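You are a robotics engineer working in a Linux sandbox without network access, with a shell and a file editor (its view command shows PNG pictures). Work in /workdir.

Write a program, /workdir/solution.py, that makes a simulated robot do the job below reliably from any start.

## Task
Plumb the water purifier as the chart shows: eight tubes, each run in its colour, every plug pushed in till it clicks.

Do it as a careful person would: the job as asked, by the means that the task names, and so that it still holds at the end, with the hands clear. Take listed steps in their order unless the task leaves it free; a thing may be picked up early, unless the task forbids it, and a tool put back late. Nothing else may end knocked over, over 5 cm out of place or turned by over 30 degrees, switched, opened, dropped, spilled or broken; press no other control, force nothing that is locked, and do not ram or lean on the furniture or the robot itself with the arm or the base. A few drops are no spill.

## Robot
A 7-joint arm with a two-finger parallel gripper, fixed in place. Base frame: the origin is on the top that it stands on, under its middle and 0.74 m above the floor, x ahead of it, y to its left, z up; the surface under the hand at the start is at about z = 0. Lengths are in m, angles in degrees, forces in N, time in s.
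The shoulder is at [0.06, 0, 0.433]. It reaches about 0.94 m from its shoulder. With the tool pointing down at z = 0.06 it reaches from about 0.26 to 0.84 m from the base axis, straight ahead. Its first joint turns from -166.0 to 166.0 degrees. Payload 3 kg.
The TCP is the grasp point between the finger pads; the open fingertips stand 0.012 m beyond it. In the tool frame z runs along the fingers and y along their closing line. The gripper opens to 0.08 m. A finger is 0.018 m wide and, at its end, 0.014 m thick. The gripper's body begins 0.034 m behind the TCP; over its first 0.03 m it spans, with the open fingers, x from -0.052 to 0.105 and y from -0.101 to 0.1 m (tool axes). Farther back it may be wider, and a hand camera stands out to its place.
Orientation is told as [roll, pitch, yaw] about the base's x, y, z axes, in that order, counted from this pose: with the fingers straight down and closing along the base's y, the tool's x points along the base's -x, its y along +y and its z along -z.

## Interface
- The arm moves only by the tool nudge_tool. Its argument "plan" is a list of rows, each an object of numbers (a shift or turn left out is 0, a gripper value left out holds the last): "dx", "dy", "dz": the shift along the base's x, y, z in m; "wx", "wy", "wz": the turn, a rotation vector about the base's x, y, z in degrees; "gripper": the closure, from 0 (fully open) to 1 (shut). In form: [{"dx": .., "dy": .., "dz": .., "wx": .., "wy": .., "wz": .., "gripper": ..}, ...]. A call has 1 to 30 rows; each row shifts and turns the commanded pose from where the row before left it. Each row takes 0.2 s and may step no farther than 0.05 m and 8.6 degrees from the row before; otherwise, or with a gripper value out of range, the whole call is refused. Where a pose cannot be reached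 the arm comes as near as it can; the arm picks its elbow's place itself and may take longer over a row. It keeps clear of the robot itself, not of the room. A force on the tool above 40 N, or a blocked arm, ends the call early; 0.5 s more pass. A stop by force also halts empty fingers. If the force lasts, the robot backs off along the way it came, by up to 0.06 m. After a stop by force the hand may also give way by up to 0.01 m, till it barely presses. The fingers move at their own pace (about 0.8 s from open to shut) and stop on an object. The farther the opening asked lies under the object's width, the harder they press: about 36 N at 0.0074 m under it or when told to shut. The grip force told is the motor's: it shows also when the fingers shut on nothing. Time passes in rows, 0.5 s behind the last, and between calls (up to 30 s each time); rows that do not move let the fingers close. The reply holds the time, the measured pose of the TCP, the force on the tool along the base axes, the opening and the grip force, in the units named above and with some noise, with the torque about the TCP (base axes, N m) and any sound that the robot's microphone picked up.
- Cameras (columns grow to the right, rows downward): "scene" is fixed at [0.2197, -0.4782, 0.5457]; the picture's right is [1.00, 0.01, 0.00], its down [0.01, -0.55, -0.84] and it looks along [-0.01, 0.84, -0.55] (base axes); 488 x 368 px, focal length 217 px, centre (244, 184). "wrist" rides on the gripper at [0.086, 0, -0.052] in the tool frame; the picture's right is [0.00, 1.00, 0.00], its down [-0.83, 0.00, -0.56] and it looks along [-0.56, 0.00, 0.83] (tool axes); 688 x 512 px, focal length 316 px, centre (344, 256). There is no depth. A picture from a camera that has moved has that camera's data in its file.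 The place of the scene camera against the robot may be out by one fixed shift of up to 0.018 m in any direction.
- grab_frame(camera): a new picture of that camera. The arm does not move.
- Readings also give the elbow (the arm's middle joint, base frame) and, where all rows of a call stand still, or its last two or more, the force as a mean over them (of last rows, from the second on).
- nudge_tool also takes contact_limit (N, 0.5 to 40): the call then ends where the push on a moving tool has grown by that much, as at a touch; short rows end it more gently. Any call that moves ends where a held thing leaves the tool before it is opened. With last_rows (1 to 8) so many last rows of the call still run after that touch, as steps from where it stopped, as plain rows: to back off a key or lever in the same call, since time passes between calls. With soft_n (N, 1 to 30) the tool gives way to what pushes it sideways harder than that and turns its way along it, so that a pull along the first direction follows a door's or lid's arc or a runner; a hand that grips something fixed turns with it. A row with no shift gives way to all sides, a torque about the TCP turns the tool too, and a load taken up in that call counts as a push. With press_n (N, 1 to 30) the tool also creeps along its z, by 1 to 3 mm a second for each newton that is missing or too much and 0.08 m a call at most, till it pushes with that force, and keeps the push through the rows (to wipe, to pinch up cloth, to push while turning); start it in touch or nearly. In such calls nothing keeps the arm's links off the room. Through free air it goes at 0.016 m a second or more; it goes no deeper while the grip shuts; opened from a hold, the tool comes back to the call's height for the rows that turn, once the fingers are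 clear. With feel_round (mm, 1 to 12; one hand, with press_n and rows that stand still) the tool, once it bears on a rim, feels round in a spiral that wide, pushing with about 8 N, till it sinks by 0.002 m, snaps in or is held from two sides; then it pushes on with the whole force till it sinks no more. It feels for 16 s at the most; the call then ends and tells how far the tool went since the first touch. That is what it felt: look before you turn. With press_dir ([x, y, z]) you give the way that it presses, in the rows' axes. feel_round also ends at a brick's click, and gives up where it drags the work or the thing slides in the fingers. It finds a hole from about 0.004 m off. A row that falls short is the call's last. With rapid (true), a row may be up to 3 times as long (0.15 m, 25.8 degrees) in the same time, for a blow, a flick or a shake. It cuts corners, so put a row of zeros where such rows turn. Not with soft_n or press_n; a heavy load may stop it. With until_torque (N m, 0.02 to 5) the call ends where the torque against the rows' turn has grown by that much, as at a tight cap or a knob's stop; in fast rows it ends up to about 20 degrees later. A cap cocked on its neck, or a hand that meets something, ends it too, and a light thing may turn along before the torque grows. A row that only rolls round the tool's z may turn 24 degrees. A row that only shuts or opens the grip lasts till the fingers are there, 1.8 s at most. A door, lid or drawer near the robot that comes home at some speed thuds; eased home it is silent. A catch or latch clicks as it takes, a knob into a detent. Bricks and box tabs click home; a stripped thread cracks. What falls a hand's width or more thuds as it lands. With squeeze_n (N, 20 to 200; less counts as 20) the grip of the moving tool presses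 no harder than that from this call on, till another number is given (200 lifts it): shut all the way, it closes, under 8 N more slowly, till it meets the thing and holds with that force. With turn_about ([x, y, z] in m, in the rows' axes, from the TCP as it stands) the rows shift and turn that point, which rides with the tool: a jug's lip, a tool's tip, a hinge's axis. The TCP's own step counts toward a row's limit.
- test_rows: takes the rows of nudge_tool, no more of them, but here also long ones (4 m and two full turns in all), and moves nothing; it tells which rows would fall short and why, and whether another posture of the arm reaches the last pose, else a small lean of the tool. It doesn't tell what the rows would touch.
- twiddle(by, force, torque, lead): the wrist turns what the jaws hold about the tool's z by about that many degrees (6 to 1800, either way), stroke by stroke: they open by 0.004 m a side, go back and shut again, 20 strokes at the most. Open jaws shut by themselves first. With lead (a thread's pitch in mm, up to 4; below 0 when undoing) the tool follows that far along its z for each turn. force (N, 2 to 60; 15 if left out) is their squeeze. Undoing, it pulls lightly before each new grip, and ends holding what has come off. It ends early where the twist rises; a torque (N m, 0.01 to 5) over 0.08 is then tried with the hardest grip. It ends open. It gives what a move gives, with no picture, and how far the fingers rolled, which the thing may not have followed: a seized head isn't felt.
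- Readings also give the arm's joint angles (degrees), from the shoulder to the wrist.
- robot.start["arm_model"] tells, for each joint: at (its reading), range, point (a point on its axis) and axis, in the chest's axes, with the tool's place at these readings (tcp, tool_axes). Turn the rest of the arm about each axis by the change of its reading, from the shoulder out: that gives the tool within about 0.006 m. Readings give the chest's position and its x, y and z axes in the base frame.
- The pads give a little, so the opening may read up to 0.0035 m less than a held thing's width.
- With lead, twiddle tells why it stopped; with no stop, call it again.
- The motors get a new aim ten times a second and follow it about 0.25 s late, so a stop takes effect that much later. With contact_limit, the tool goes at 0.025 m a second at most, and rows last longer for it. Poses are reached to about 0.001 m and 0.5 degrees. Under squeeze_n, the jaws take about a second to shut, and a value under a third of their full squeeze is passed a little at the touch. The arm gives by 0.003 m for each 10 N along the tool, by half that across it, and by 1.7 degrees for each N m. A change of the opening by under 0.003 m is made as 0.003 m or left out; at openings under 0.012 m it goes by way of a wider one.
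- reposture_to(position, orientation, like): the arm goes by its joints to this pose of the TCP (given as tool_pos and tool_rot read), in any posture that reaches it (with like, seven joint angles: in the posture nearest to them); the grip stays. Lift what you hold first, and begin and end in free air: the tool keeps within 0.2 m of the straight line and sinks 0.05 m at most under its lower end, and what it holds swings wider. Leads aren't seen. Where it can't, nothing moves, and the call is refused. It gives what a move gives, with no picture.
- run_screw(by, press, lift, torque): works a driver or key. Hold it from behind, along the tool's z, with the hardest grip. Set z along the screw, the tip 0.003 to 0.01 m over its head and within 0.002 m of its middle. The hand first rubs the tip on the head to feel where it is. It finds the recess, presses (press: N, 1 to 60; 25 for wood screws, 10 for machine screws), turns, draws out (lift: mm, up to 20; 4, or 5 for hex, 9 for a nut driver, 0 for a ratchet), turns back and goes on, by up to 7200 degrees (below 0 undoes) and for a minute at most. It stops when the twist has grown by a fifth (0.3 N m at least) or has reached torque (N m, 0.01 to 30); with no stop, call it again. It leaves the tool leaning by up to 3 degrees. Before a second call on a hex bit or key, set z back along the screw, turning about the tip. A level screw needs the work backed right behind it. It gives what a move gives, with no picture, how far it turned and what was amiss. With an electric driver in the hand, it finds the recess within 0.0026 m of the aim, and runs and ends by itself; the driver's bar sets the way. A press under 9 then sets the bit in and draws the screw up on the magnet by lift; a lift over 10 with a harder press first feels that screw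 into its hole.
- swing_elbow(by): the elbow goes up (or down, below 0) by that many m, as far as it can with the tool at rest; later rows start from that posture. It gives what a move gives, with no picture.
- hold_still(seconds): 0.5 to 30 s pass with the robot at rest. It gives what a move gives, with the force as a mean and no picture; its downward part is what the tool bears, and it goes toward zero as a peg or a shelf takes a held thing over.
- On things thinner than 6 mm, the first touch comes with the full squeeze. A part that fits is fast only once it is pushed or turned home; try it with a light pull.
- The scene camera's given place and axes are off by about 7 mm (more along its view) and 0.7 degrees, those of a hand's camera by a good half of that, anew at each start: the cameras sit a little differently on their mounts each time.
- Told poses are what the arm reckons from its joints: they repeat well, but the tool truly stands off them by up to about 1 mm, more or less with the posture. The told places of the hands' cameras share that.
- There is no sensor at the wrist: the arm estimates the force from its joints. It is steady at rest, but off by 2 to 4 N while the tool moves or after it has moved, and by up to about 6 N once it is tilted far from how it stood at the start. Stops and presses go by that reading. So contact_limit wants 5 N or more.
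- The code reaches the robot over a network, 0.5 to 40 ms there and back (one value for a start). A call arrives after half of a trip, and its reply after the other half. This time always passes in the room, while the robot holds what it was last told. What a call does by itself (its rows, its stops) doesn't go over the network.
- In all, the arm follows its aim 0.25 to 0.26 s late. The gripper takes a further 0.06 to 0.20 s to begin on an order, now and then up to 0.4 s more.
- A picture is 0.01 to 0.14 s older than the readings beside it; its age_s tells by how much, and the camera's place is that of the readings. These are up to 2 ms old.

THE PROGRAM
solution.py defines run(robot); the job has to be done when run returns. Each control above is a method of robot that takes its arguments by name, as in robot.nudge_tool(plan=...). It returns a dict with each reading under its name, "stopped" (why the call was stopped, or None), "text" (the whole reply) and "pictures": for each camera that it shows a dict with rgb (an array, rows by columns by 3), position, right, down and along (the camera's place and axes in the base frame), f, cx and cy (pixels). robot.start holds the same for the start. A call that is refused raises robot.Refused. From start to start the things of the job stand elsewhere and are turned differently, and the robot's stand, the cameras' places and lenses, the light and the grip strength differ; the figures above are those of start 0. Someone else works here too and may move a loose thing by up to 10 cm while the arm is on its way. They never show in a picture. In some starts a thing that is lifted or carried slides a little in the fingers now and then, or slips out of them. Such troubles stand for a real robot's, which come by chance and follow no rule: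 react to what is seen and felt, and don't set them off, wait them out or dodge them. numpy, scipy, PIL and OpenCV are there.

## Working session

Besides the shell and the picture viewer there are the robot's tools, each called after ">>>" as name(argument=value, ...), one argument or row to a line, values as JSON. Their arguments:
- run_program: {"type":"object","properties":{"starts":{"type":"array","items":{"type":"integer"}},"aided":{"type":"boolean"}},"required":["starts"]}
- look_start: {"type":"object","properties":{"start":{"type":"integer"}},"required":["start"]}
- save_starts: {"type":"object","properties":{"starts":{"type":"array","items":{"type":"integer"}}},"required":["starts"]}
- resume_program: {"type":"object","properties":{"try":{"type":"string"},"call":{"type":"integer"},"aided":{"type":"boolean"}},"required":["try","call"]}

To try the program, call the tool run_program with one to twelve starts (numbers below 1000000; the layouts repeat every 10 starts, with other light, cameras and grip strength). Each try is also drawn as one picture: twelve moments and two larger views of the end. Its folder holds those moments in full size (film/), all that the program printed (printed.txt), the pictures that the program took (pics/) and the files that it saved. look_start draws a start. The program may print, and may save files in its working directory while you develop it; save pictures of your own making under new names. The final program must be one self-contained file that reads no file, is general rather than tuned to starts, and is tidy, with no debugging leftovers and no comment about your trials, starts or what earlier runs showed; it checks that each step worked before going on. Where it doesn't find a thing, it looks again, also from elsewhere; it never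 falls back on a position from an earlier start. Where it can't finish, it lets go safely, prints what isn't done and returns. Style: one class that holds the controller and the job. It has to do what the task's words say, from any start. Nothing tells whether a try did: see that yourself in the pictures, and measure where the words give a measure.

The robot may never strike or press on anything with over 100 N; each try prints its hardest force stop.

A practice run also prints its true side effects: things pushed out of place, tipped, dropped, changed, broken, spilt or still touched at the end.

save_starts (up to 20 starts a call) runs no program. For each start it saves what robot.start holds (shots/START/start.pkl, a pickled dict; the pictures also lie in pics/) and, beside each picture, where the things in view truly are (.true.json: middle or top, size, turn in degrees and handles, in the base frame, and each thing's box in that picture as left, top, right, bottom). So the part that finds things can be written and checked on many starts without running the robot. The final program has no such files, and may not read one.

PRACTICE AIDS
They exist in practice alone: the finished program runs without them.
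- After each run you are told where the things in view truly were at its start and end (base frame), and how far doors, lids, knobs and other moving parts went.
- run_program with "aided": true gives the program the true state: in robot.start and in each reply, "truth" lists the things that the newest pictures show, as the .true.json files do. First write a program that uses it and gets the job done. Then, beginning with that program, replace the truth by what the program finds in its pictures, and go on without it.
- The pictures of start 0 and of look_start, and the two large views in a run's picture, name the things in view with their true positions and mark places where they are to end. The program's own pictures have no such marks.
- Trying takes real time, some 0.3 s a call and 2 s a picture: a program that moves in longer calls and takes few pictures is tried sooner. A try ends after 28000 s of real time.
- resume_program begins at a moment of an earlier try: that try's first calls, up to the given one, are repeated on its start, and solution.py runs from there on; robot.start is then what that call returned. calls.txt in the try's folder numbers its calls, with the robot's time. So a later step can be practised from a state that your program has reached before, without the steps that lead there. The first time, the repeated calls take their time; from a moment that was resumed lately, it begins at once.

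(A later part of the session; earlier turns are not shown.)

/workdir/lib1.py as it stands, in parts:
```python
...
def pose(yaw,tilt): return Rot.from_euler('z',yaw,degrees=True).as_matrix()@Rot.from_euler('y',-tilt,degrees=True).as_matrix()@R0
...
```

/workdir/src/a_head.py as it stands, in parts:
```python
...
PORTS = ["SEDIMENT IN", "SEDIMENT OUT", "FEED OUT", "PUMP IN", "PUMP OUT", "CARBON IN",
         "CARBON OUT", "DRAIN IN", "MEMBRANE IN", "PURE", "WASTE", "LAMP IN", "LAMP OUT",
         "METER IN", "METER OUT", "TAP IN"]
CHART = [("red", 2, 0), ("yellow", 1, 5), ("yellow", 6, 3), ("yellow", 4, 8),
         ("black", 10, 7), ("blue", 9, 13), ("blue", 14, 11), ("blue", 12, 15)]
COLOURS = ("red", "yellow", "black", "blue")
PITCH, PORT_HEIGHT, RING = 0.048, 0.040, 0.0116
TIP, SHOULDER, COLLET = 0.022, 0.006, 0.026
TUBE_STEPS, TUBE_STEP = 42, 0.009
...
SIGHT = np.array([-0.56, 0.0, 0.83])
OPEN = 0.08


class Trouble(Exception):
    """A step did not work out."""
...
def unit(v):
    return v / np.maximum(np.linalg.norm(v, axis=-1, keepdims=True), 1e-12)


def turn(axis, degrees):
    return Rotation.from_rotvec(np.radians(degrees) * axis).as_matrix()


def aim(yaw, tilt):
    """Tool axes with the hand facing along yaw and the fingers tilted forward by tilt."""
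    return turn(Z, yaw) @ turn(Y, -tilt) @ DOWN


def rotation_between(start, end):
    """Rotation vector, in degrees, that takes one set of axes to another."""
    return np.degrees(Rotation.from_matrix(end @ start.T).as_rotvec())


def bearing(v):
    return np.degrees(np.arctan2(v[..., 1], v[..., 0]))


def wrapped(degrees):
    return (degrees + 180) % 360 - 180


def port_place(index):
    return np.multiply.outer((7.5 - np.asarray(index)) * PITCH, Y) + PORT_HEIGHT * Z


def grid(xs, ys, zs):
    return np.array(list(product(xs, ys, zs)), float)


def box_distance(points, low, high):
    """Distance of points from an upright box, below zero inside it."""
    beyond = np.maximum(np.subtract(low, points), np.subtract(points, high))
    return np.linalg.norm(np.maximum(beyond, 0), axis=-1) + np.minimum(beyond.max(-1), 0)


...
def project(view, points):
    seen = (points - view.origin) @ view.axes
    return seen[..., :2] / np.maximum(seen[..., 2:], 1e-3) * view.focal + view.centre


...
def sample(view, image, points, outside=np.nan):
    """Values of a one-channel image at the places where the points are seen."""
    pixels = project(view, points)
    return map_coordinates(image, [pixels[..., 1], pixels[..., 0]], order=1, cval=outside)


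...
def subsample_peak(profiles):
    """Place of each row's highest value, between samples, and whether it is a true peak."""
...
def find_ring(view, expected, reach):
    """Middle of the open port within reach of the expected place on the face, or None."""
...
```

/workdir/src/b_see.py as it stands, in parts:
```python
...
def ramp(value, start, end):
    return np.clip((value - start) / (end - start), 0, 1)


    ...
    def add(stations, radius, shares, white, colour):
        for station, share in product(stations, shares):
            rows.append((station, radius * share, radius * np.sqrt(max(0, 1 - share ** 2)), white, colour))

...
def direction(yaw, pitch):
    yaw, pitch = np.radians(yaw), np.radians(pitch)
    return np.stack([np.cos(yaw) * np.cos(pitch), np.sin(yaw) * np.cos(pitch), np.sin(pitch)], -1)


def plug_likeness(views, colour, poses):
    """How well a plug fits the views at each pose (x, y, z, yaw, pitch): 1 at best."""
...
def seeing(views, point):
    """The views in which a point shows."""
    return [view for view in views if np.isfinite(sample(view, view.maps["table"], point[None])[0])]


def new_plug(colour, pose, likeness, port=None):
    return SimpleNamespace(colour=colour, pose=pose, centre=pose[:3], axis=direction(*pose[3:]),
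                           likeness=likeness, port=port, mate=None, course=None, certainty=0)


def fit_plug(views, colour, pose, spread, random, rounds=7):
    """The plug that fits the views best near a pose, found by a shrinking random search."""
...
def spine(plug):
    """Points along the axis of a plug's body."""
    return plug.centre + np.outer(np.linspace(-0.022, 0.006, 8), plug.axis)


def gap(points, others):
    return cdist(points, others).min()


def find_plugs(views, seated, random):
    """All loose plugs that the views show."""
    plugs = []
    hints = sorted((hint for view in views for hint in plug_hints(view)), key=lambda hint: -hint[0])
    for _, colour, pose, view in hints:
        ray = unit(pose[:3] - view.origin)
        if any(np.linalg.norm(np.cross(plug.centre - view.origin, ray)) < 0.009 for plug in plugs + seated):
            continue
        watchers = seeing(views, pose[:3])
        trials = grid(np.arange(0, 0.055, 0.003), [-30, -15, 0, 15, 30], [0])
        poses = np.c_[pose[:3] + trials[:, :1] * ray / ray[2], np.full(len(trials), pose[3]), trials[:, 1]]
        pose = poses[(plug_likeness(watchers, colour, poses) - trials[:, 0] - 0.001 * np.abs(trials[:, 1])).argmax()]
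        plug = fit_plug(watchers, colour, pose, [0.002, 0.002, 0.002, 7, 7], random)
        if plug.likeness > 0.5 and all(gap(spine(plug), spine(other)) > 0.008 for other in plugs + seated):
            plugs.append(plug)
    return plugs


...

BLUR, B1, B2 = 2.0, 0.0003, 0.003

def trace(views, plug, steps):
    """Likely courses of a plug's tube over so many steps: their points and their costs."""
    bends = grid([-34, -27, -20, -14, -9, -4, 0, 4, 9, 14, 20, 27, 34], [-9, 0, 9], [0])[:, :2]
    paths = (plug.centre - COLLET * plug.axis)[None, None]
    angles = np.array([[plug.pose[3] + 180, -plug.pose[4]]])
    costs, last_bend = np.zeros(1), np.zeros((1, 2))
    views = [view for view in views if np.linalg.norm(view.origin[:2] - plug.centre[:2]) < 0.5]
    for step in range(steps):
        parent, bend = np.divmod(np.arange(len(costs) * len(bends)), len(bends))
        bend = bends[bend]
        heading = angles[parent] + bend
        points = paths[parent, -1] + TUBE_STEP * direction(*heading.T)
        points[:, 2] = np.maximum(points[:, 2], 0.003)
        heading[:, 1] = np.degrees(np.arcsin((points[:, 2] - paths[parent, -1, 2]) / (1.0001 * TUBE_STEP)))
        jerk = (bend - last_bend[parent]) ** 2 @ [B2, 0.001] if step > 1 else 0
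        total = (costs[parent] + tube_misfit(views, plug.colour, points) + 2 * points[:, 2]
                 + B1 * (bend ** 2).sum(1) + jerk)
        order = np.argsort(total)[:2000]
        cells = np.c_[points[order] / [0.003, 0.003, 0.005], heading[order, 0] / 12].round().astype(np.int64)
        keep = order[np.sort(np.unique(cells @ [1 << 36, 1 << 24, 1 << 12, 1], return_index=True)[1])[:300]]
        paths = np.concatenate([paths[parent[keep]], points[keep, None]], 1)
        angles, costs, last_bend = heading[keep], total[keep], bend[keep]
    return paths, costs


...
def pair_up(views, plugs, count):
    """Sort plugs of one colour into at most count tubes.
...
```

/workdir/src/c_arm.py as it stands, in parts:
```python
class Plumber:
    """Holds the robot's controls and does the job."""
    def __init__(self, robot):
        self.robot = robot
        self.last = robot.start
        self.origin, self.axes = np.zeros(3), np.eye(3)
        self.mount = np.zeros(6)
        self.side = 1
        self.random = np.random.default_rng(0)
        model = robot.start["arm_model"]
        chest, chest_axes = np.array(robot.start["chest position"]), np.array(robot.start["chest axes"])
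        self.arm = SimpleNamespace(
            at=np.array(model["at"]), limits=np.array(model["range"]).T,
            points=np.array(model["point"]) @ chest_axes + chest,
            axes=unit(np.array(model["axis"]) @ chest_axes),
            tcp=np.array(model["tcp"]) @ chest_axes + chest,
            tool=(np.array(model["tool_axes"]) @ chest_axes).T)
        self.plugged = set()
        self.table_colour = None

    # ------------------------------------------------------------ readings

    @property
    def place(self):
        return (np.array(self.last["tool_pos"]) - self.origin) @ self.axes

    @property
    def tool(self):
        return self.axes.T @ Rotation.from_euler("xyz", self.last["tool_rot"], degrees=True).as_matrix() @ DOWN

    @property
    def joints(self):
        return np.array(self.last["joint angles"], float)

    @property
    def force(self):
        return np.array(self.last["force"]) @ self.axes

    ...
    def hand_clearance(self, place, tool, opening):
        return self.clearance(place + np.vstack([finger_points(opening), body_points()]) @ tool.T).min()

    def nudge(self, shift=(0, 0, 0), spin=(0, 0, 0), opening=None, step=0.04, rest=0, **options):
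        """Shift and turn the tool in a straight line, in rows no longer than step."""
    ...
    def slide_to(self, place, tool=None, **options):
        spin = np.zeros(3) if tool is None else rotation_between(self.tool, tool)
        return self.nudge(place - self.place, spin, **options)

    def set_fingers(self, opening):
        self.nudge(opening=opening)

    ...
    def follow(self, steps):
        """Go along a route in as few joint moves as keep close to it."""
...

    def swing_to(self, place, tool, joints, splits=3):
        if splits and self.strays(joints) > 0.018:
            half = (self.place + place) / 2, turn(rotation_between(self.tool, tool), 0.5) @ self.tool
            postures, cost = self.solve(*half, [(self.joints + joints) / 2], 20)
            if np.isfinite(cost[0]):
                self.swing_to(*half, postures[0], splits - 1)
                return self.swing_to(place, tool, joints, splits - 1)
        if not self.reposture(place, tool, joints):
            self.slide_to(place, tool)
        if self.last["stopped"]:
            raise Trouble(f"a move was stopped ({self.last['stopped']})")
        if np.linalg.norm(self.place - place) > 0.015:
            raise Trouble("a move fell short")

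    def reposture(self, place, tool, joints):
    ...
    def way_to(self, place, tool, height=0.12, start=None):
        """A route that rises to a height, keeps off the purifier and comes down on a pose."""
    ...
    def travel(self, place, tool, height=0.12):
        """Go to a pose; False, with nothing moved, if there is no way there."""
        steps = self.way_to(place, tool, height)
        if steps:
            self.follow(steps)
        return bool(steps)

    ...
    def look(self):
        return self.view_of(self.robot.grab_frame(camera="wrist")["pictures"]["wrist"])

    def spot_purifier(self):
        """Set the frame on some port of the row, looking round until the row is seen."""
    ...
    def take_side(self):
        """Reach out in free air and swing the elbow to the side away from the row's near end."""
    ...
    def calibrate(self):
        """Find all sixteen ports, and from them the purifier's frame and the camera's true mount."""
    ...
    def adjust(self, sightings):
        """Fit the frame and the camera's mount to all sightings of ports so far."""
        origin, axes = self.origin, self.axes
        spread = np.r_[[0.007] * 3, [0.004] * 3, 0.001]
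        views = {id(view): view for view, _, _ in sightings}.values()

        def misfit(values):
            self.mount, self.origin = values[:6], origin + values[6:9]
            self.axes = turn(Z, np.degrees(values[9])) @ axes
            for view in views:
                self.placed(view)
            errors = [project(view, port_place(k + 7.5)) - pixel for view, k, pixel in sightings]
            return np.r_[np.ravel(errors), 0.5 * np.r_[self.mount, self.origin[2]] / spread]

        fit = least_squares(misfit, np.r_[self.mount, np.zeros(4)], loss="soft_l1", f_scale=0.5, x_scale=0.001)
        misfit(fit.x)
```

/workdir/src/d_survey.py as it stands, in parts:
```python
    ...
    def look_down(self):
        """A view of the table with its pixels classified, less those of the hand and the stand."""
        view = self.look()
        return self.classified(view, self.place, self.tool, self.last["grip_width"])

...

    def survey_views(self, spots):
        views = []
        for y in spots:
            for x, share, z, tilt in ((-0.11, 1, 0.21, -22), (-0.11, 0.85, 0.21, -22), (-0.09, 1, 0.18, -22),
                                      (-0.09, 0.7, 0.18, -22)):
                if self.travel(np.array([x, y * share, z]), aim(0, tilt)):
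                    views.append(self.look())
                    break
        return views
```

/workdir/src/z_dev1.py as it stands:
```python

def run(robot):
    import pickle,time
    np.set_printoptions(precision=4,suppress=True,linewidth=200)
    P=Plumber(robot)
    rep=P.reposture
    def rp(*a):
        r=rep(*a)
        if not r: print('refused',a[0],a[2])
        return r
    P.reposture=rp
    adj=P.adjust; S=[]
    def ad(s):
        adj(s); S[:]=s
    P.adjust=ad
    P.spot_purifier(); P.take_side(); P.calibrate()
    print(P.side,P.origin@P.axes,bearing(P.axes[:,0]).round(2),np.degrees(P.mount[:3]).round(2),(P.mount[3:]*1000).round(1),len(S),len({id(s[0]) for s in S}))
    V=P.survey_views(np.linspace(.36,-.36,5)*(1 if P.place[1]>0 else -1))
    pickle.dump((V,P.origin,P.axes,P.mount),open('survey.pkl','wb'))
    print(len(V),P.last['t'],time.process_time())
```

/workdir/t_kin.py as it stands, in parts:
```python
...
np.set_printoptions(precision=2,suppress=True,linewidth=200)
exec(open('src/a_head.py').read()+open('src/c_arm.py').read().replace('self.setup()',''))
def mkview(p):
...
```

```bash
cd /workdir; python3 - <<'E'
s=open('src/b_see.py').read()
s=s.replace('BLUR))','2.5))').replace('\nBLUR, B1, B2 = 2.0, 0.0003, 0.003\n','\n').replace('[B2, 0.001]','[0.002, 0.001]').replace('B1 * (bend ** 2).sum(1)','bend ** 2 @ [0.0008, 0.0003]')
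s=s.replace('''        if plug.likeness > 0.5 and all(gap(spine(plug), spine(other)) > 0.008 for other in plugs + seated):
            plugs.append(plug)
''','''        if plug.likeness > 0.5 and not any(same_plug(watchers, plug, other) for other in plugs + seated):
            plugs.append(plug)
''').replace('def find_plugs(','''def same_plug(views, plug, other):
    """Whether two finds overlap, in space or in most of the views."""
    apart = [gap(*(unit(spine(p) - view.origin) for p in (plug, other))) * np.linalg.norm(plug.centre - view.origin)
             for view in views]
    return gap(spine(plug), spine(other)) < 0.008 or np.mean(apart) < 0.006


def find_plugs(''')
s+='''

# ---------------------------------------------------------------- the plug in the hand

def spokes_at(degrees):
    """Directions round the x axis, counted from straight up."""
    return np.outer(np.sin(np.radians(degrees)), Y) + np.outer(np.cos(np.radians(degrees)), Z)


def fit_edges(view, image, outline, start, spread, reach):
    """Adjust an outline's values till it lies on rising edges of the image; also tell which points fit."""
    values = start
    for width in (reach, reach / 2):
        points, rising = outline(values)
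        offsets = np.linspace(-width, width, 25)
        rise = np.gradient(sample(view, image, points[:, None] + offsets[:, None] * rising[:, None]), offsets, axis=1)
        peak, good = subsample_peak(rise)
        good &= np.nan_to_num(rise).max(1) > 250
        found = project(view, points + np.interp(peak, np.arange(25), offsets)[:, None] * rising)
        normals = unit(project(view, points + 0.001 * rising) - project(view, points))

        def misfit(trial):
            errors = ((project(view, outline(trial)[0]) - found) * normals).sum(1)
            return np.r_[errors * good, 0.5 * (trial - start) / spread]

        fit = least_squares(misfit, values, loss="soft_l1", f_scale=0.4, x_scale=spread)
        values = fit.x
    return values, good & (np.abs(fit.fun[:len(good)]) < 0.8)


def paleness(view):
    """An image that is high on white and low on black and on every colour."""
    return np.log(cv2.GaussianBlur(view.rgb.min(-1).astype(np.float32), (0, 0), 0.8) + 15)


def port_shift(view, port):
    """How far from its expected place a port is seen, going by its rim and those of its neighbours."""
    top, round_ = spokes_at(np.linspace(-40, 40, 17)), spokes_at(np.arange(0, 360, 12))
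    rims = [(port, top)] + [(k, round_) for k in (port - 1, port + 1) if 0 <= k < len(PORTS)]
    points = np.vstack([port_place(k) + RING * spokes for k, spokes in rims])
    rising = np.vstack([spokes for _, spokes in rims])
    shift, fits = fit_edges(view, paleness(view), lambda shift: (points + shift, rising),
                            np.zeros(3), np.array([0.001, 0.001, 0.001]), 0.003)
    return shift, fits[:len(top)].sum(), fits[len(top):].sum()


def held_outline(grip, eye):
    """Edges of a held plug seen from behind, in the hand's axes: its collet, its band and its shoulder."""
    axes = turn(Z, grip[3]) @ turn(Y, -grip[4])
    collet, band, shoulder = (spokes_at(np.linspace(-end, end, count)) for end, count in ((115, 31), (45, 9), (40, 21)))
    wall_shows = collet @ ((eye - grip[:3]) @ axes) > 0.006
    points = np.vstack([0.006 * collet + np.outer(np.where(wall_shows, -0.022, -COLLET), X),
                        0.0075 * band - 0.016 * X, 0.0075 * band - 0.011 * X, 0.0075 * shoulder + SHOULDER * X])
    return grip[:3] + points @ axes.T, np.vstack([collet, -band, band, -shoulder]) @ axes.T


def find_grip(view, place, hand, expected):
    """The pose of the held plug in the hand's axes, or None if it does not show clearly."""
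    view = SimpleNamespace(**{**vars(view), "origin": (view.origin - place) @ hand, "axes": hand.T @ view.axes})
    image = paleness(view)

    def contrast(grip, part):
        points, rising = (values[part] for values in held_outline(grip, view.origin))
        rise = sample(view, image, points + 0.0004 * rising, 0) - sample(view, image, points - 0.0004 * rising, 0)
        return np.minimum(rise, 0.6).mean()

    def with_collet(collet, pitch):
        return np.r_[collet + COLLET * direction(0, pitch), 0, pitch]

    collet = expected[:3] - COLLET * direction(*expected[3:])
    for shifts in (grid(np.arange(-9, 10, 3), [0], np.arange(-9, 9, 0.6)), grid([-2, 0, 2], [-0.6, 0, 0.6], [-0.4, 0, 0.4])):
        collet = max(collet + shifts / 1000, key=lambda c: contrast(with_collet(c, expected[4]), slice(0, 31)))
    pitch = max(np.arange(-12, 20, 0.5), key=lambda p: contrast(with_collet(collet, p), slice(31, None)))
    grip, fits = fit_edges(view, image, lambda grip: held_outline(grip, view.origin), with_collet(collet, pitch),
                           np.array([0.003, 0.0005, 0.002, 0.5, 3]), 0.001)
    return grip, fits[:31].sum(), fits[31:49].sum(), fits[49:].sum()


# ---------------------------------------------------------------- room for the hand

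def chain(plug):
    """Balls (x, y, z, radius) that fill a plug and its tube, and how far behind its middle each one lies."""
    stations = np.array([-0.018, -0.012, -0.002, 0.003, 0.008, 0.013, 0.018])
    balls = np.c_[plug.centre - np.outer(stations, plug.axis), np.where(stations < -0.01, 0.004, 0.0075)]
    tube = np.vstack([plug.course, (plug.course[1:] + plug.course[:-1]) / 2])
    along = np.r_[np.arange(len(plug.course)), np.arange(len(plug.course) - 1) + 0.5]
    return np.vstack([balls, np.c_[tube, np.full(len(tube), 0.0032)]]), np.r_[stations, COLLET + TUBE_STEP * along]


def clutter(plugs, plug):
    """Balls that fill everything on the table but a plug and its tube."""
    return np.vstack([np.zeros((0, 4))] + [chain(other)[0][:7 if other is plug.mate else None]
                                           for other in plugs if other is not plug])


def curtains(balls, place):
    """The balls near a place and copies of them below, since a hand that comes down must pass them."""
    balls = balls[np.linalg.norm(balls[:, :2] - place[:2], axis=1) < 0.05]
    return np.vstack([balls[balls[:, 2] > drop] - [0, 0, drop, 0] for drop in np.arange(0, 0.08, 0.006)])


def ball_gap(balls, place, tool, low, high):
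    """The least gap between balls and a box that is given in the tool frame."""
    return np.min(box_distance((balls[:, :3] - place) @ tool, low, high) - balls[:, 3], initial=0.02)


def finger_gap(balls, place, tool, opening):
    """The least gap between balls and the fingers, with the space between the fingers."""
    return min(ball_gap(balls, place, tool, [-0.009, -half, -0.05], [0.009, half, end])
               for half, end in ((opening / 2 + 0.014, 0.012), (opening / 2 + 0.018, -0.002)))


def camera_gap(balls, place, tool):
    """The least gap between the camera and balls, which give way until they lie on something."""
    low = np.c_[balls[:, :2], np.minimum(balls[:, 2], balls[:, 3] + 0.005), balls[:, 3]]
    return ball_gap(low, place, tool, [0.076, -0.014, -0.06], [0.092, 0.014, -0.035])
'''
open('src/b_see.py','w').write(s)

s=open('src/a_head.py').read()
s=s.replace("OPEN = 0.08\n","OPEN, TILT = 0.08, 22\nGOOD_GRIP = np.array([0.018, 0, -0.008, 0, 0])\n")
open('src/a_head.py','w').write(s)

s=open('src/c_arm.py').read()
s=s.replace("self.plugged = set()\n","self.plugged = set()\n        self.setbacks = []\n")
s=s.replace("[0.004] * 3, 0.001]","[0.004] * 3, 0.0003]")
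s=s.replace('''    @property
    def joints(self):''','''    @property
    def hand(self):
        """Axes that ride with the tool and are level when it has its usual tilt."""
        return self.tool @ aim(0, TILT).T

    @property
    def joints(self):''')
s=s.replace('''    def set_fingers(''','''    def settle(self, place, tool, within=0.0004):
        """Bring the tool to a nearby pose as exactly as the arm's friction lets it."""
        self.slide_to(place, tool, step=0.01)
        for _ in range(4):
            if np.abs(place - self.place).max() > within:
                self.nudge(0.7 * (place - self.place))

    def set_fingers(''')
s=s.replace('''    def swing_to(''','''    def carry(self, steps):
        """Go along a route slowly with something in the hand, stopping if it catches."""
        for place, tool, joints, _ in steps:
            stopped = self.slide_to(place, tool, contact_limit=12)
            if self.last["grip_width"] < 0.002:
                raise Trouble("it slipped out of the fingers")
            if stopped:
                raise Trouble(f"carrying was stopped ({stopped})")
            if np.abs(self.joints - joints).max() > 12:
                self.reposture(place, tool, joints)

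    def swing_to(''')
open('src/c_arm.py','w').write(s)

s=open('src/d_survey.py').read()
s=s[:s.index('    def survey_views')]+'''    def survey(self):
        """Look over the table; return the views and all plugs, each with its mate and its tube's course."""
        self.rise()
        self.set_fingers(OPEN)
        views = []
        for number, y in enumerate(np.linspace(0.36, -0.36, 7) * np.copysign(1, self.place[1])):
            y += self.random.uniform(-0.025, 0.025)
            choices = [(-0.14, y, 0.21, -35), (-0.11, y, 0.21, -22), (-0.11, 0.85 * y, 0.21, -22),
                       (-0.09, y, 0.18, -22), (-0.09, 0.7 * y, 0.18, -22)]
            if any(self.travel(np.array(choice[:3]), aim(0, choice[3])) for choice in choices[1 - number % 2:]):
                views.append(self.look_down())
        for port in sorted(self.plugged):
            near = sorted(views, key=lambda view: np.linalg.norm(view.origin - port_place(port)))[:3]
            if any(find_ring(view, port_place(port), 0.002) is not None for view in near):
                self.note('open again', port)
                self.plugged.remove(port)
        seated = []
        for colour, *ports in CHART:
            ends = [new_plug(colour, np.r_[port_place(port) - SHOULDER * X, 0, 0], 1, port)
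                    for port in ports if port in self.plugged]
            if len(ends) == 2:
                ends[0].mate, ends[1].mate = ends[::-1]
            seated += ends
        found = seated + find_plugs(views, seated, self.random)
        plugs = []
        for colour in COLOURS:
            count = sum(run[0] == colour for run in CHART)
            plugs += pair_up(views, [plug for plug in found if plug.colour == colour][:2 * count + 2], count)
        return views, plugs

    def rise(self):
        """Lift the hand clear of the tubes and off the purifier."""
        if self.place[2] < 0.1:
            back = np.clip(self.place[0] + 0.06, 0, 0.04)
            self.nudge((-back / 2, 0, 0.02))
            self.nudge((-back / 2, 0, 0.11 - self.place[2]))
'''
open('src/d_survey.py','w').write(s)
E
cat > src/e_plan.py <<'E'

    # ------------------------------------------------------------ choosing what to do

    def choose(self, plugs):
        """The plug to deal with next and its port; the open end of a begun run comes first."""
        options = []
        for colour, *ports in CHART:
            for plug in plugs:
                if plug.port in ports and not self.plugged >= set(ports):
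                    mate = plug.mate or hidden_mate(plug)
                    options.append((self.misfortune(mate, "any") - 8, mate, sum(ports) - plug.port))
        for colour in COLOURS:
            runs = sorted((sorted(run[1:]) for run in CHART if run[0] == colour and not self.plugged & set(run)), key=sum)
            tubes = [(plug, plug.mate or hidden_mate(plug)) for plug in plugs if plug.colour == colour and plug.port is None
                     and (not plug.mate or (plug.mate.port is None and plug.centre[1] > plug.mate.centre[1]))]
            tubes.sort(key=lambda tube: -tube[0].centre[1] - tube[1].centre[1])
            for tube, ports in zip(tubes, runs):
                for (plug, mate), port in zip((tube, tube[::-1]), ports):
                    haul = port_place(port)[1] - plug.centre[1]
                    crosses = (port_place(port)[1] - mate.centre[1]) * (plug.centre[1] - mate.centre[1]) < 0
                    grasps = self.plug_grasps(plugs, plug)
                    cost = (grasps[0].cost if grasps else 3) + 2 * crosses - 4 * abs(haul) + self.misfortune(plug, "any")
                    options.append((cost, plug, port))
        if not options:
            raise Trouble("no loose plug is in sight")
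        return min(options, key=lambda option: option[0])[1:]

    def misfortune(self, plug, kind):
        """How often a kind of step has failed on a plug lying about there."""
        return sum(kind in (tried, "any") and np.linalg.norm(centre - plug.centre) < 0.015
                   for centre, tried in self.setbacks)

    def plug_grasps(self, plugs, plug):
        """Grasps from which the plug can go straight into a port, the best first."""
        if plug.likeness < 0.6 or abs(plug.pose[4]) > 25:
            return []
        own, stations = chain(plug)
        others = np.vstack([clutter(plugs, plug), own[stations > 0.06]])
        near, behind = curtains(others, plug.centre - 0.015 * plug.axis), np.vstack([others, own])
        pitch = plug.pose[4] * ramp(plug.centre[2], 0.0085, 0.012)
        grasps = []
        for skew, tilt in product((0, 10, -10, 20, -20, 30, -30), (0, -3, -6, 3)):
            tool = aim(plug.pose[3] + skew, TILT + pitch + tilt)
            middle = plug.centre - turn(Z, plug.pose[3] + skew) @ turn(Y, -pitch) @ (GOOD_GRIP[:3] + 0.015 * -X)
            middle = middle - 0.015 * plug.axis
            middle[2] = max(middle[2], 0.001 + np.abs(tool[2]) @ [0.009, 0, 0.012])
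            room = min(self.hand_clearance(middle, tool, 0.03) - 0.002, camera_gap(behind, middle, tool) + 0.001)
            if room < 0:
                continue
            slack = 0.0075 / np.cos(np.radians(skew)) + 0.01 * abs(np.tan(np.radians(skew)))
            for left, right in product((0.002, 0.004, 0.008), repeat=2):
                place, opening = middle + tool[:, 1] * (left - right) / 2, 2 * slack + left + right
                space = finger_gap(near, place, tool, opening)
                if space > -0.0005:
                    cost = (cramped(space) + cramped(left) + cramped(right) + cramped(room + 0.002)
                            + (skew / 25) ** 2 + (tilt / 6) ** 2 + 30 * abs(left - right))
                    grasps.append(SimpleNamespace(place=place, tool=tool, opening=opening, cost=cost, width=0.015))
        return sorted(grasps, key=lambda grasp: grasp.cost)

    def loose_grasps(self, plugs, plug):
        """Grasps on the plug or its tube that are good enough for moving it, the best first."""
        own, stations = chain(plug)
        rest = clutter(plugs, plug)
        spots = [(0.008, plug.centre - 0.008 * plug.axis, plug.axis, 0.015)] if plug.likeness > 0.55 else []
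        spots += [(COLLET + k * TUBE_STEP, plug.course[k], plug.course[k - 1] - plug.course[k + 1], 0.0064)
                  for k in range(2, 22)]
        grasps = []
        for station, point, along, width in spots:
            others = np.vstack([rest, own[(np.abs(stations - station) > 0.045)]])
            near, behind = curtains(others, point), np.vstack([others, own])
            for facing, skew, tilt in product((0, 180), (0, 25, -25), (0, 15, -15)):
                yaw = wrapped(bearing(along) + facing + skew)
                tool = aim(yaw, tilt)
                place = np.r_[point[:2], max(point[2] + 0.005, 0.0007 + np.abs(tool[2]) @ [0.009, 0, 0.012])]
                slack = width + 0.02 * abs(np.tan(np.radians(skew)))
                room = min(self.hand_clearance(place, tool, 0.03) - 0.004, camera_gap(behind, place, tool))
                for play in (0.003, 0.007) if room > 0 else ():
                    space = finger_gap(near, place, tool, slack + 2 * play)
                    cost = (cramped(space) + cramped(play) + (skew / 30) ** 2 + abs(tilt) / 40 + (yaw / 150) ** 2
                            + 15 * station + self.random.uniform(0, 0.1 + self.misfortune(plug, "move")))
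                    grasps.append(SimpleNamespace(place=place, tool=tool, opening=slack + 2 * play, cost=cost,
                                                  width=width, station=station))
        return sorted(grasps, key=lambda grasp: grasp.cost)

    def free_spots(self, plugs, plug, port):
        """Places and bearings in which the plug would be easy to take for its port, the best first."""
        others = clutter(plugs, plug)
        if plug.mate:
            others = np.vstack([others, chain(plug.mate)[0][:20]])
        anchor = plug.course[-1] if plug.mate and plug.mate.port is not None else None
        spots = []
        for x, y, yaw in grid(np.arange(-0.17, -0.06, 0.02), np.arange(-0.42, 0.43, 0.015), [0, 20, -20]):
            centre, axis, tool = np.array([x, y, 0.0075]), direction(yaw, 0), aim(yaw, TILT)
            if abs(y - plug.centre[1]) > 0.2 or (anchor is not None and np.linalg.norm(centre - anchor) > 0.24):
                continue
            place = centre - turn(Z, yaw) @ GOOD_GRIP[:3]
            if self.hand_clearance(place, tool, 0.03) < 0.015:
                continue
            space = finger_gap(curtains(others, place), place, tool, 0.03)
            under = np.min(cdist(centre + np.outer([-0.04, 0, 0.018], axis), others[:, :3]) - others[:, 3], initial=1)
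            cost = (3 * cramped(space / 3) + 2 * cramped((under - 0.007) / 2) + 0.3 * abs(yaw) / 20
                    + 3 * np.linalg.norm(centre - plug.centre) + 2 * abs(y - port_place(port)[1]) + 5 * abs(x + 0.12))
            spots.append((cost, centre, yaw))
        return sorted(spots, key=lambda spot: spot[0])
E
cat >> src/b_see.py <<'E'


def cramped(space):
    """Cost of a gap: none from 6 mm on, 1 at a touch."""
    return np.maximum(0, 1 - space / 0.006) ** 2


def hidden_mate(plug):
    """A stand-in for a plug that does not show, at the far end of its mate's tube."""
    axis = unit(plug.course[-1] - plug.course[-3])
    mate = new_plug(plug.colour, np.r_[plug.course[-1] + COLLET * axis, bearing(axis), 0], 0)
    mate.mate, mate.course = plug, plug.course[::-1]
    return mate
E
cat > src/f_work.py <<'E'

    # ------------------------------------------------------------ taking and laying down

    def reachable(self, grasps):
        """The first of the grasps that the arm can get to, with the route to the pose over it."""
        tried = []
        for grasp in grasps:
            if len(tried) < 12 and not any(np.abs(grasp.tool - other.tool).max() < 0.02
                                           and np.abs(grasp.place - other.place).max() < 0.01 for other in tried):
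                tried.append(grasp)
                steps = self.way_to(grasp.place + HOVER * Z, grasp.tool)
                down = steps and self.route([(grasp.place, grasp.tool)], steps[-1][:3])
                if down:
                    yield grasp, steps, down[-1][:3]

    def close_on(self, grasp):
        """Come down round the thing from above and grip it."""
        self.set_fingers(grasp.opening)
        self.settle(np.r_[grasp.place[:2], grasp.place[2] + 0.03], grasp.tool, 0.0007)
        self.slide_to(grasp.place, step=0.005, contact_limit=7)
        self.note('down', (self.place - grasp.place) * 1000, self.last['stopped'])
        if self.place[2] > grasp.place[2] + 0.003:
            raise Trouble("something was under the hand")
        self.set_fingers(0)
        if not grasp.width - 0.0036 < self.last["grip_width"] < grasp.width + 0.001:
            raise Trouble(f"the fingers closed to {self.last['grip_width']} m")

    def pick(self, views, plugs, plug):
        """Take a plug for plugging in; returns its pose in the hand, or None if it cannot be taken so."""
        grasp, steps, _ = next(self.reachable(self.plug_grasps(plugs, plug)), (None, None, None))
        if not grasp:
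            return None
        self.follow(steps)
        close = self.look_down()
        views = sorted(seeing(views, plug.centre), key=lambda view: np.linalg.norm(view.origin - plug.centre))[:3]
        seen = fit_plug([close, close] + views, plug.colour, plug.pose, [0.0015, 0.0015, 0.001, 3, 5], self.random, 10)
        likeness = plug_likeness([close], plug.colour, seen.pose[None])[0]
        self.note('relook', plug.pose, (seen.pose - plug.pose) * [1000, 1000, 1000, 1, 1], round(likeness, 2))
        if likeness < 0.35:
            raise Trouble("the plug is not where it was")
        plug.pose, plug.centre, plug.axis = seen.pose, seen.centre, seen.axis
        grasp, steps, _ = next(self.reachable(self.plug_grasps(plugs, plug)), (None, None, None))
        if not grasp:
            return None
        if np.linalg.norm(rotation_between(self.tool, grasp.tool)) > 25:
            self.follow(steps)
        self.note('grasp', round(grasp.cost, 2), round(grasp.opening, 4), 'skew', round(wrapped(bearing(-grasp.tool[:, 0]) - plug.pose[3])), 'tilt', round(np.degrees(np.arccos(-grasp.tool[2, 2]))))
        self.close_on(grasp)
        centre, axis = (plug.centre - self.place) @ self.hand, plug.axis @ self.hand
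        return np.array([np.hypot(*centre[:2]), 0, centre[2], 0, np.degrees(np.arcsin(axis[2]))])

    def relocate(self, plugs, plug, port):
        """Move a plug that cannot be taken as it lies to a free spot."""
        spots = self.free_spots(plugs, plug, port)
        for grasp, steps, bottom in self.reachable(self.loose_grasps(plugs, plug)):
            for (_, centre, yaw), share in product(spots[:12:3], (1, 0.5)):
                spin = share * wrapped(yaw - plug.pose[3])
                start_yaw = bearing(-grasp.tool[:, 0])
                poses = [(grasp.place + 0.045 * Z, grasp.tool)]
                place = centre + turn(Z, spin) @ (grasp.place - plug.centre)
                place[2] = 0.02
                tool = turn(Z, spin) @ grasp.tool
                poses += [(np.r_[place[:2], poses[0][0][2]], tool), (place, tool)]
                route = self.route(poses, bottom)
                if route and min(self.hand_clearance(step[0], step[1], 0.03) for step in route) > 0.003:
                    self.note('relocate', plug.pose, 'at', round(grasp.station, 3), round(start_yaw), round(grasp.cost, 2), 'to', centre, round(spin))
                    self.follow(steps)
                    self.close_on(grasp)
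                    self.carry(route)
                    self.set_fingers(0.028)
                    return
        raise Trouble("no way was found to move the plug")

    def let_go(self):
        """Lay down whatever is in the hand, away from the face, and open the fingers."""
        if 0.002 < self.last["grip_width"] and self.last["finger_force"] > 5 and self.place[2] > 0.03:
            self.nudge((-np.clip(self.place[0] + 0.11, 0, 0.09), 0, 0), contact_limit=10)
            self.nudge((0, 0, 0.025 - self.place[2]), contact_limit=7)
        self.set_fingers(max(self.last["grip_width"], 0.026))

    # ------------------------------------------------------------ plugging in

    def pose_for(self, grip, tip, roll):
        """The tool pose that puts the held plug's tip at a place, square to the face."""
        hand = turn(X, roll) @ turn(Y, grip[4]) @ turn(Z, -grip[3])
        return tip - hand @ (grip[:3] + TIP * direction(*grip[3:])), hand @ aim(0, TILT)

    def tip(self, grip):
        return self.place + self.hand @ (grip[:3] + TIP * direction(*grip[3:]))

    def bring(self, grip, port):
        """Carry the held plug to its port; returns the roll about its axis with which the arm reaches it."""
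        for roll in (0, 8, -8, 15, -15, 20, -20):
            place, tool = self.pose_for(grip, port_place(port) + SHOWING, roll)
            lifted = np.r_[min(self.place[0], -0.07), self.place[1], CARRY]
            poses = [(self.place + 0.03 * Z, self.tool), (lifted, self.tool),
                     (np.r_[-0.11, place[1], CARRY], tool), (place + [-0.01, 0, 0.02], tool), (place, tool)]
            steps = self.route(poses)
            if steps and self.route([(place + 0.035 * X, tool)], steps[-1][:3]):
                self.carry(steps)
                return roll
        raise Trouble("the port is out of reach")

    def sight(self, grip, port, roll):
        """Hold the plug before the port's dark hole and measure both: (grip, the hole's place)."""
        hole = port_place(port)
        for _ in range(3):
            self.settle(*self.pose_for(grip, hole + SHOWING, roll), 0.0008)
            view = self.look()
            shift, a, b = port_shift(view, port)
            seen, c, d, e = find_grip(view, self.place, self.hand, grip)
            self.note('sight', shift * 1000, a, b, seen * [1000, 1000, 1000, 1, 1], c, d, e, 'exp', grip * [1000, 1000, 1000, 1, 1])
            self.keep('sight', (view, self.place, self.hand, grip, port))
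            if a + b > 12:
                hole = port_place(port) + shift
            if c < 15:
                raise Trouble("the plug does not show in the hand")
            moved = np.linalg.norm(self.tip(seen) - self.tip(grip))
            grip = seen
            if e >= 6 and moved < 0.004:
                break
        return grip, hole

    def enter(self, grip, hole, roll):
        """Feel the tip into the hole, trying round its measured place; True once it is in."""
        for dy, dz in ((0, 0), (0, 1.2), (0, -1.2), (1.2, 0), (-1.2, 0)):
            self.settle(*self.pose_for(grip, hole + np.array([-3, dy, dz]) / 1000, roll))
            self.nudge(0.012 * X, step=0.001, contact_limit=6)
            depth = self.tip(grip)[0] - hole[0]
            self.note('enter', dy, dz, round(depth * 1000, 1), self.force.round(1))
            if depth > 0.0045:
                return True
            self.nudge(-(depth + 0.004) * X)
        return False

    def push_home(self, grip, hole):
        """Push the plug on until it clicks."""
        left = hole[0] + TIP - SHOULDER - self.tip(grip)[0]
        self.nudge((left + 0.01) * X, step=0.001, contact_limit=22)
        clicked = "snap" in self.last["text"]
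        self.note('push', clicked, round((self.tip(grip)[0] - hole[0]) * 1000, 1), self.force.round(1), self.last['stopped'])
        self.nudge(max(-0.008, min(0, self.force[0] / 2700)) * X)
        return clicked

    def regrip(self, hole):
        """Take a plug that stands in its port anew, farther back and with the hand leaning away."""
        self.set_fingers(0.024)
        grip = GOOD_GRIP + [0.001, 0, 0, 0, -3]
        return grip

    def plug_in(self, grip, port):
        roll = self.bring(grip, port)
        for _ in range(2):
            grip, hole = self.sight(grip, port, roll)
            if self.enter(grip, hole, roll):
                break
        else:
            raise Trouble("the plug did not find the hole")
        clicked = self.push_home(grip, hole)
        for _ in range(2):
            if clicked:
                break
            self.set_fingers(0.024)
            grip = GOOD_GRIP + [0.001, 0, 0, 0, -3]
            self.settle(*self.pose_for(grip, hole + 0.011 * X, roll), 0.0007)
            self.set_fingers(0)
            clicked = self.push_home(grip, hole)
        if not clicked:
            raise Trouble("the plug did not click")
        self.plugged.add(port)
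        self.set_fingers(0.026)

    # ------------------------------------------------------------ the job

    def step(self):
        """Survey the table and bring one plug nearer to being in its port."""
        views, plugs = self.survey()
        self.keep('survey', (views, plugs))
        if len(self.plugged) == len(PORTS):
            return True
        plug, port = self.choose(plugs)
        self.note('==', plug.colour, '->', port, 'found', len(plugs), 'cert', round(plug.certainty), 'like', round(plug.likeness, 2))
        centre, kind = plug.centre, "pick"
        try:
            sure = plug.mate.port is None or plug.certainty > 8 if plug.mate else True
            grip = self.pick(views, plugs, plug) if sure and self.misfortune(plug, kind) < 2 else None
            if grip is None:
                kind = "move"
                self.relocate(plugs, plug, port)
            else:
                self.plug_in(grip, port)
        except Trouble as trouble:
            self.note('TROUBLE', trouble)
            self.setbacks.append((centre, kind))
            self.let_go()
        return False

    def work(self):
        self.spot_purifier()
        self.take_side()
        self.calibrate()
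        for _ in range(STEPS):
            if self.step():
                break
E
sed -i 's/^OPEN, TILT = 0.08, 22/OPEN, TILT, HOVER, CARRY = 0.08, 22, 0.05, 0.10\nSHOWING = np.array([-0.012, 0, -0.003])/' src/a_head.py
cat > src/z_dev.py <<'E'

    def note(self, *a):
        if a[0] == '==': a += ('t', self.last['t'], 'call', self.robot.n)
        print(*a, flush=True)

    def keep(self, name, data):
        import pickle
        def slim(v): return SimpleNamespace(**{k: (None if k == 'rgb' else x) for k, x in vars(v).items() if k not in ('maps', 'grey')})
        if name == 'survey': data = ([slim(v) for v in data[0]], data[1])
        else: data = (slim(data[0]),) + tuple(data[1:])
        pickle.dump((data, dict(origin=self.origin, axes=self.axes, mount=self.mount, side=self.side, plugged=self.plugged, table_colour=self.table_colour)), open(f'{name}_{self.robot.n:04d}.pkl', 'wb'))


class Counter:
    def __init__(s, r): s.r = r; s.n = 0; s.start = r.start; s.Refused = r.Refused
    def __getattr__(s, k):
        def f(**a):
            s.n += 1
            return getattr(s.r, k)(**a)
        return f


def run(robot):
    import time
    np.set_printoptions(precision=3, suppress=True, linewidth=200)
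    P = Plumber(Counter(robot))
    P.work()
    print('END', len(P.plugged), P.last['t'], round(time.process_time()))
E
rm src/z_dev1.py
cat > mk.sh <<'E'
#!/bin/bash
cd /workdir; (cat src/[a-m]_*.py src/z_dev.py; echo "STEPS = ${1:-30}") > solution.py; python3 -c "import ast;ast.parse(open('solution.py').read())" && python3 -m pyflakes solution.py 2>/dev/null | head; wc -l solution.py
E
chmod +x mk.sh; ./mk.sh 5; head -5 runs/016_start20/calls.txt; ls runs/016_start20/pics | head -8
```

```text
1333 solution.py
1 1.2 s nudge_tool
2 2.6 s nudge_tool
3 2.6 s grab_frame
4 3.5 s nudge_tool
5 5.2 s nudge_tool
000_scene.json
000_scene.png
000_wrist.json
000_wrist.png
003_wrist.json
003_wrist.png
007_wrist.json
007_wrist.png
```

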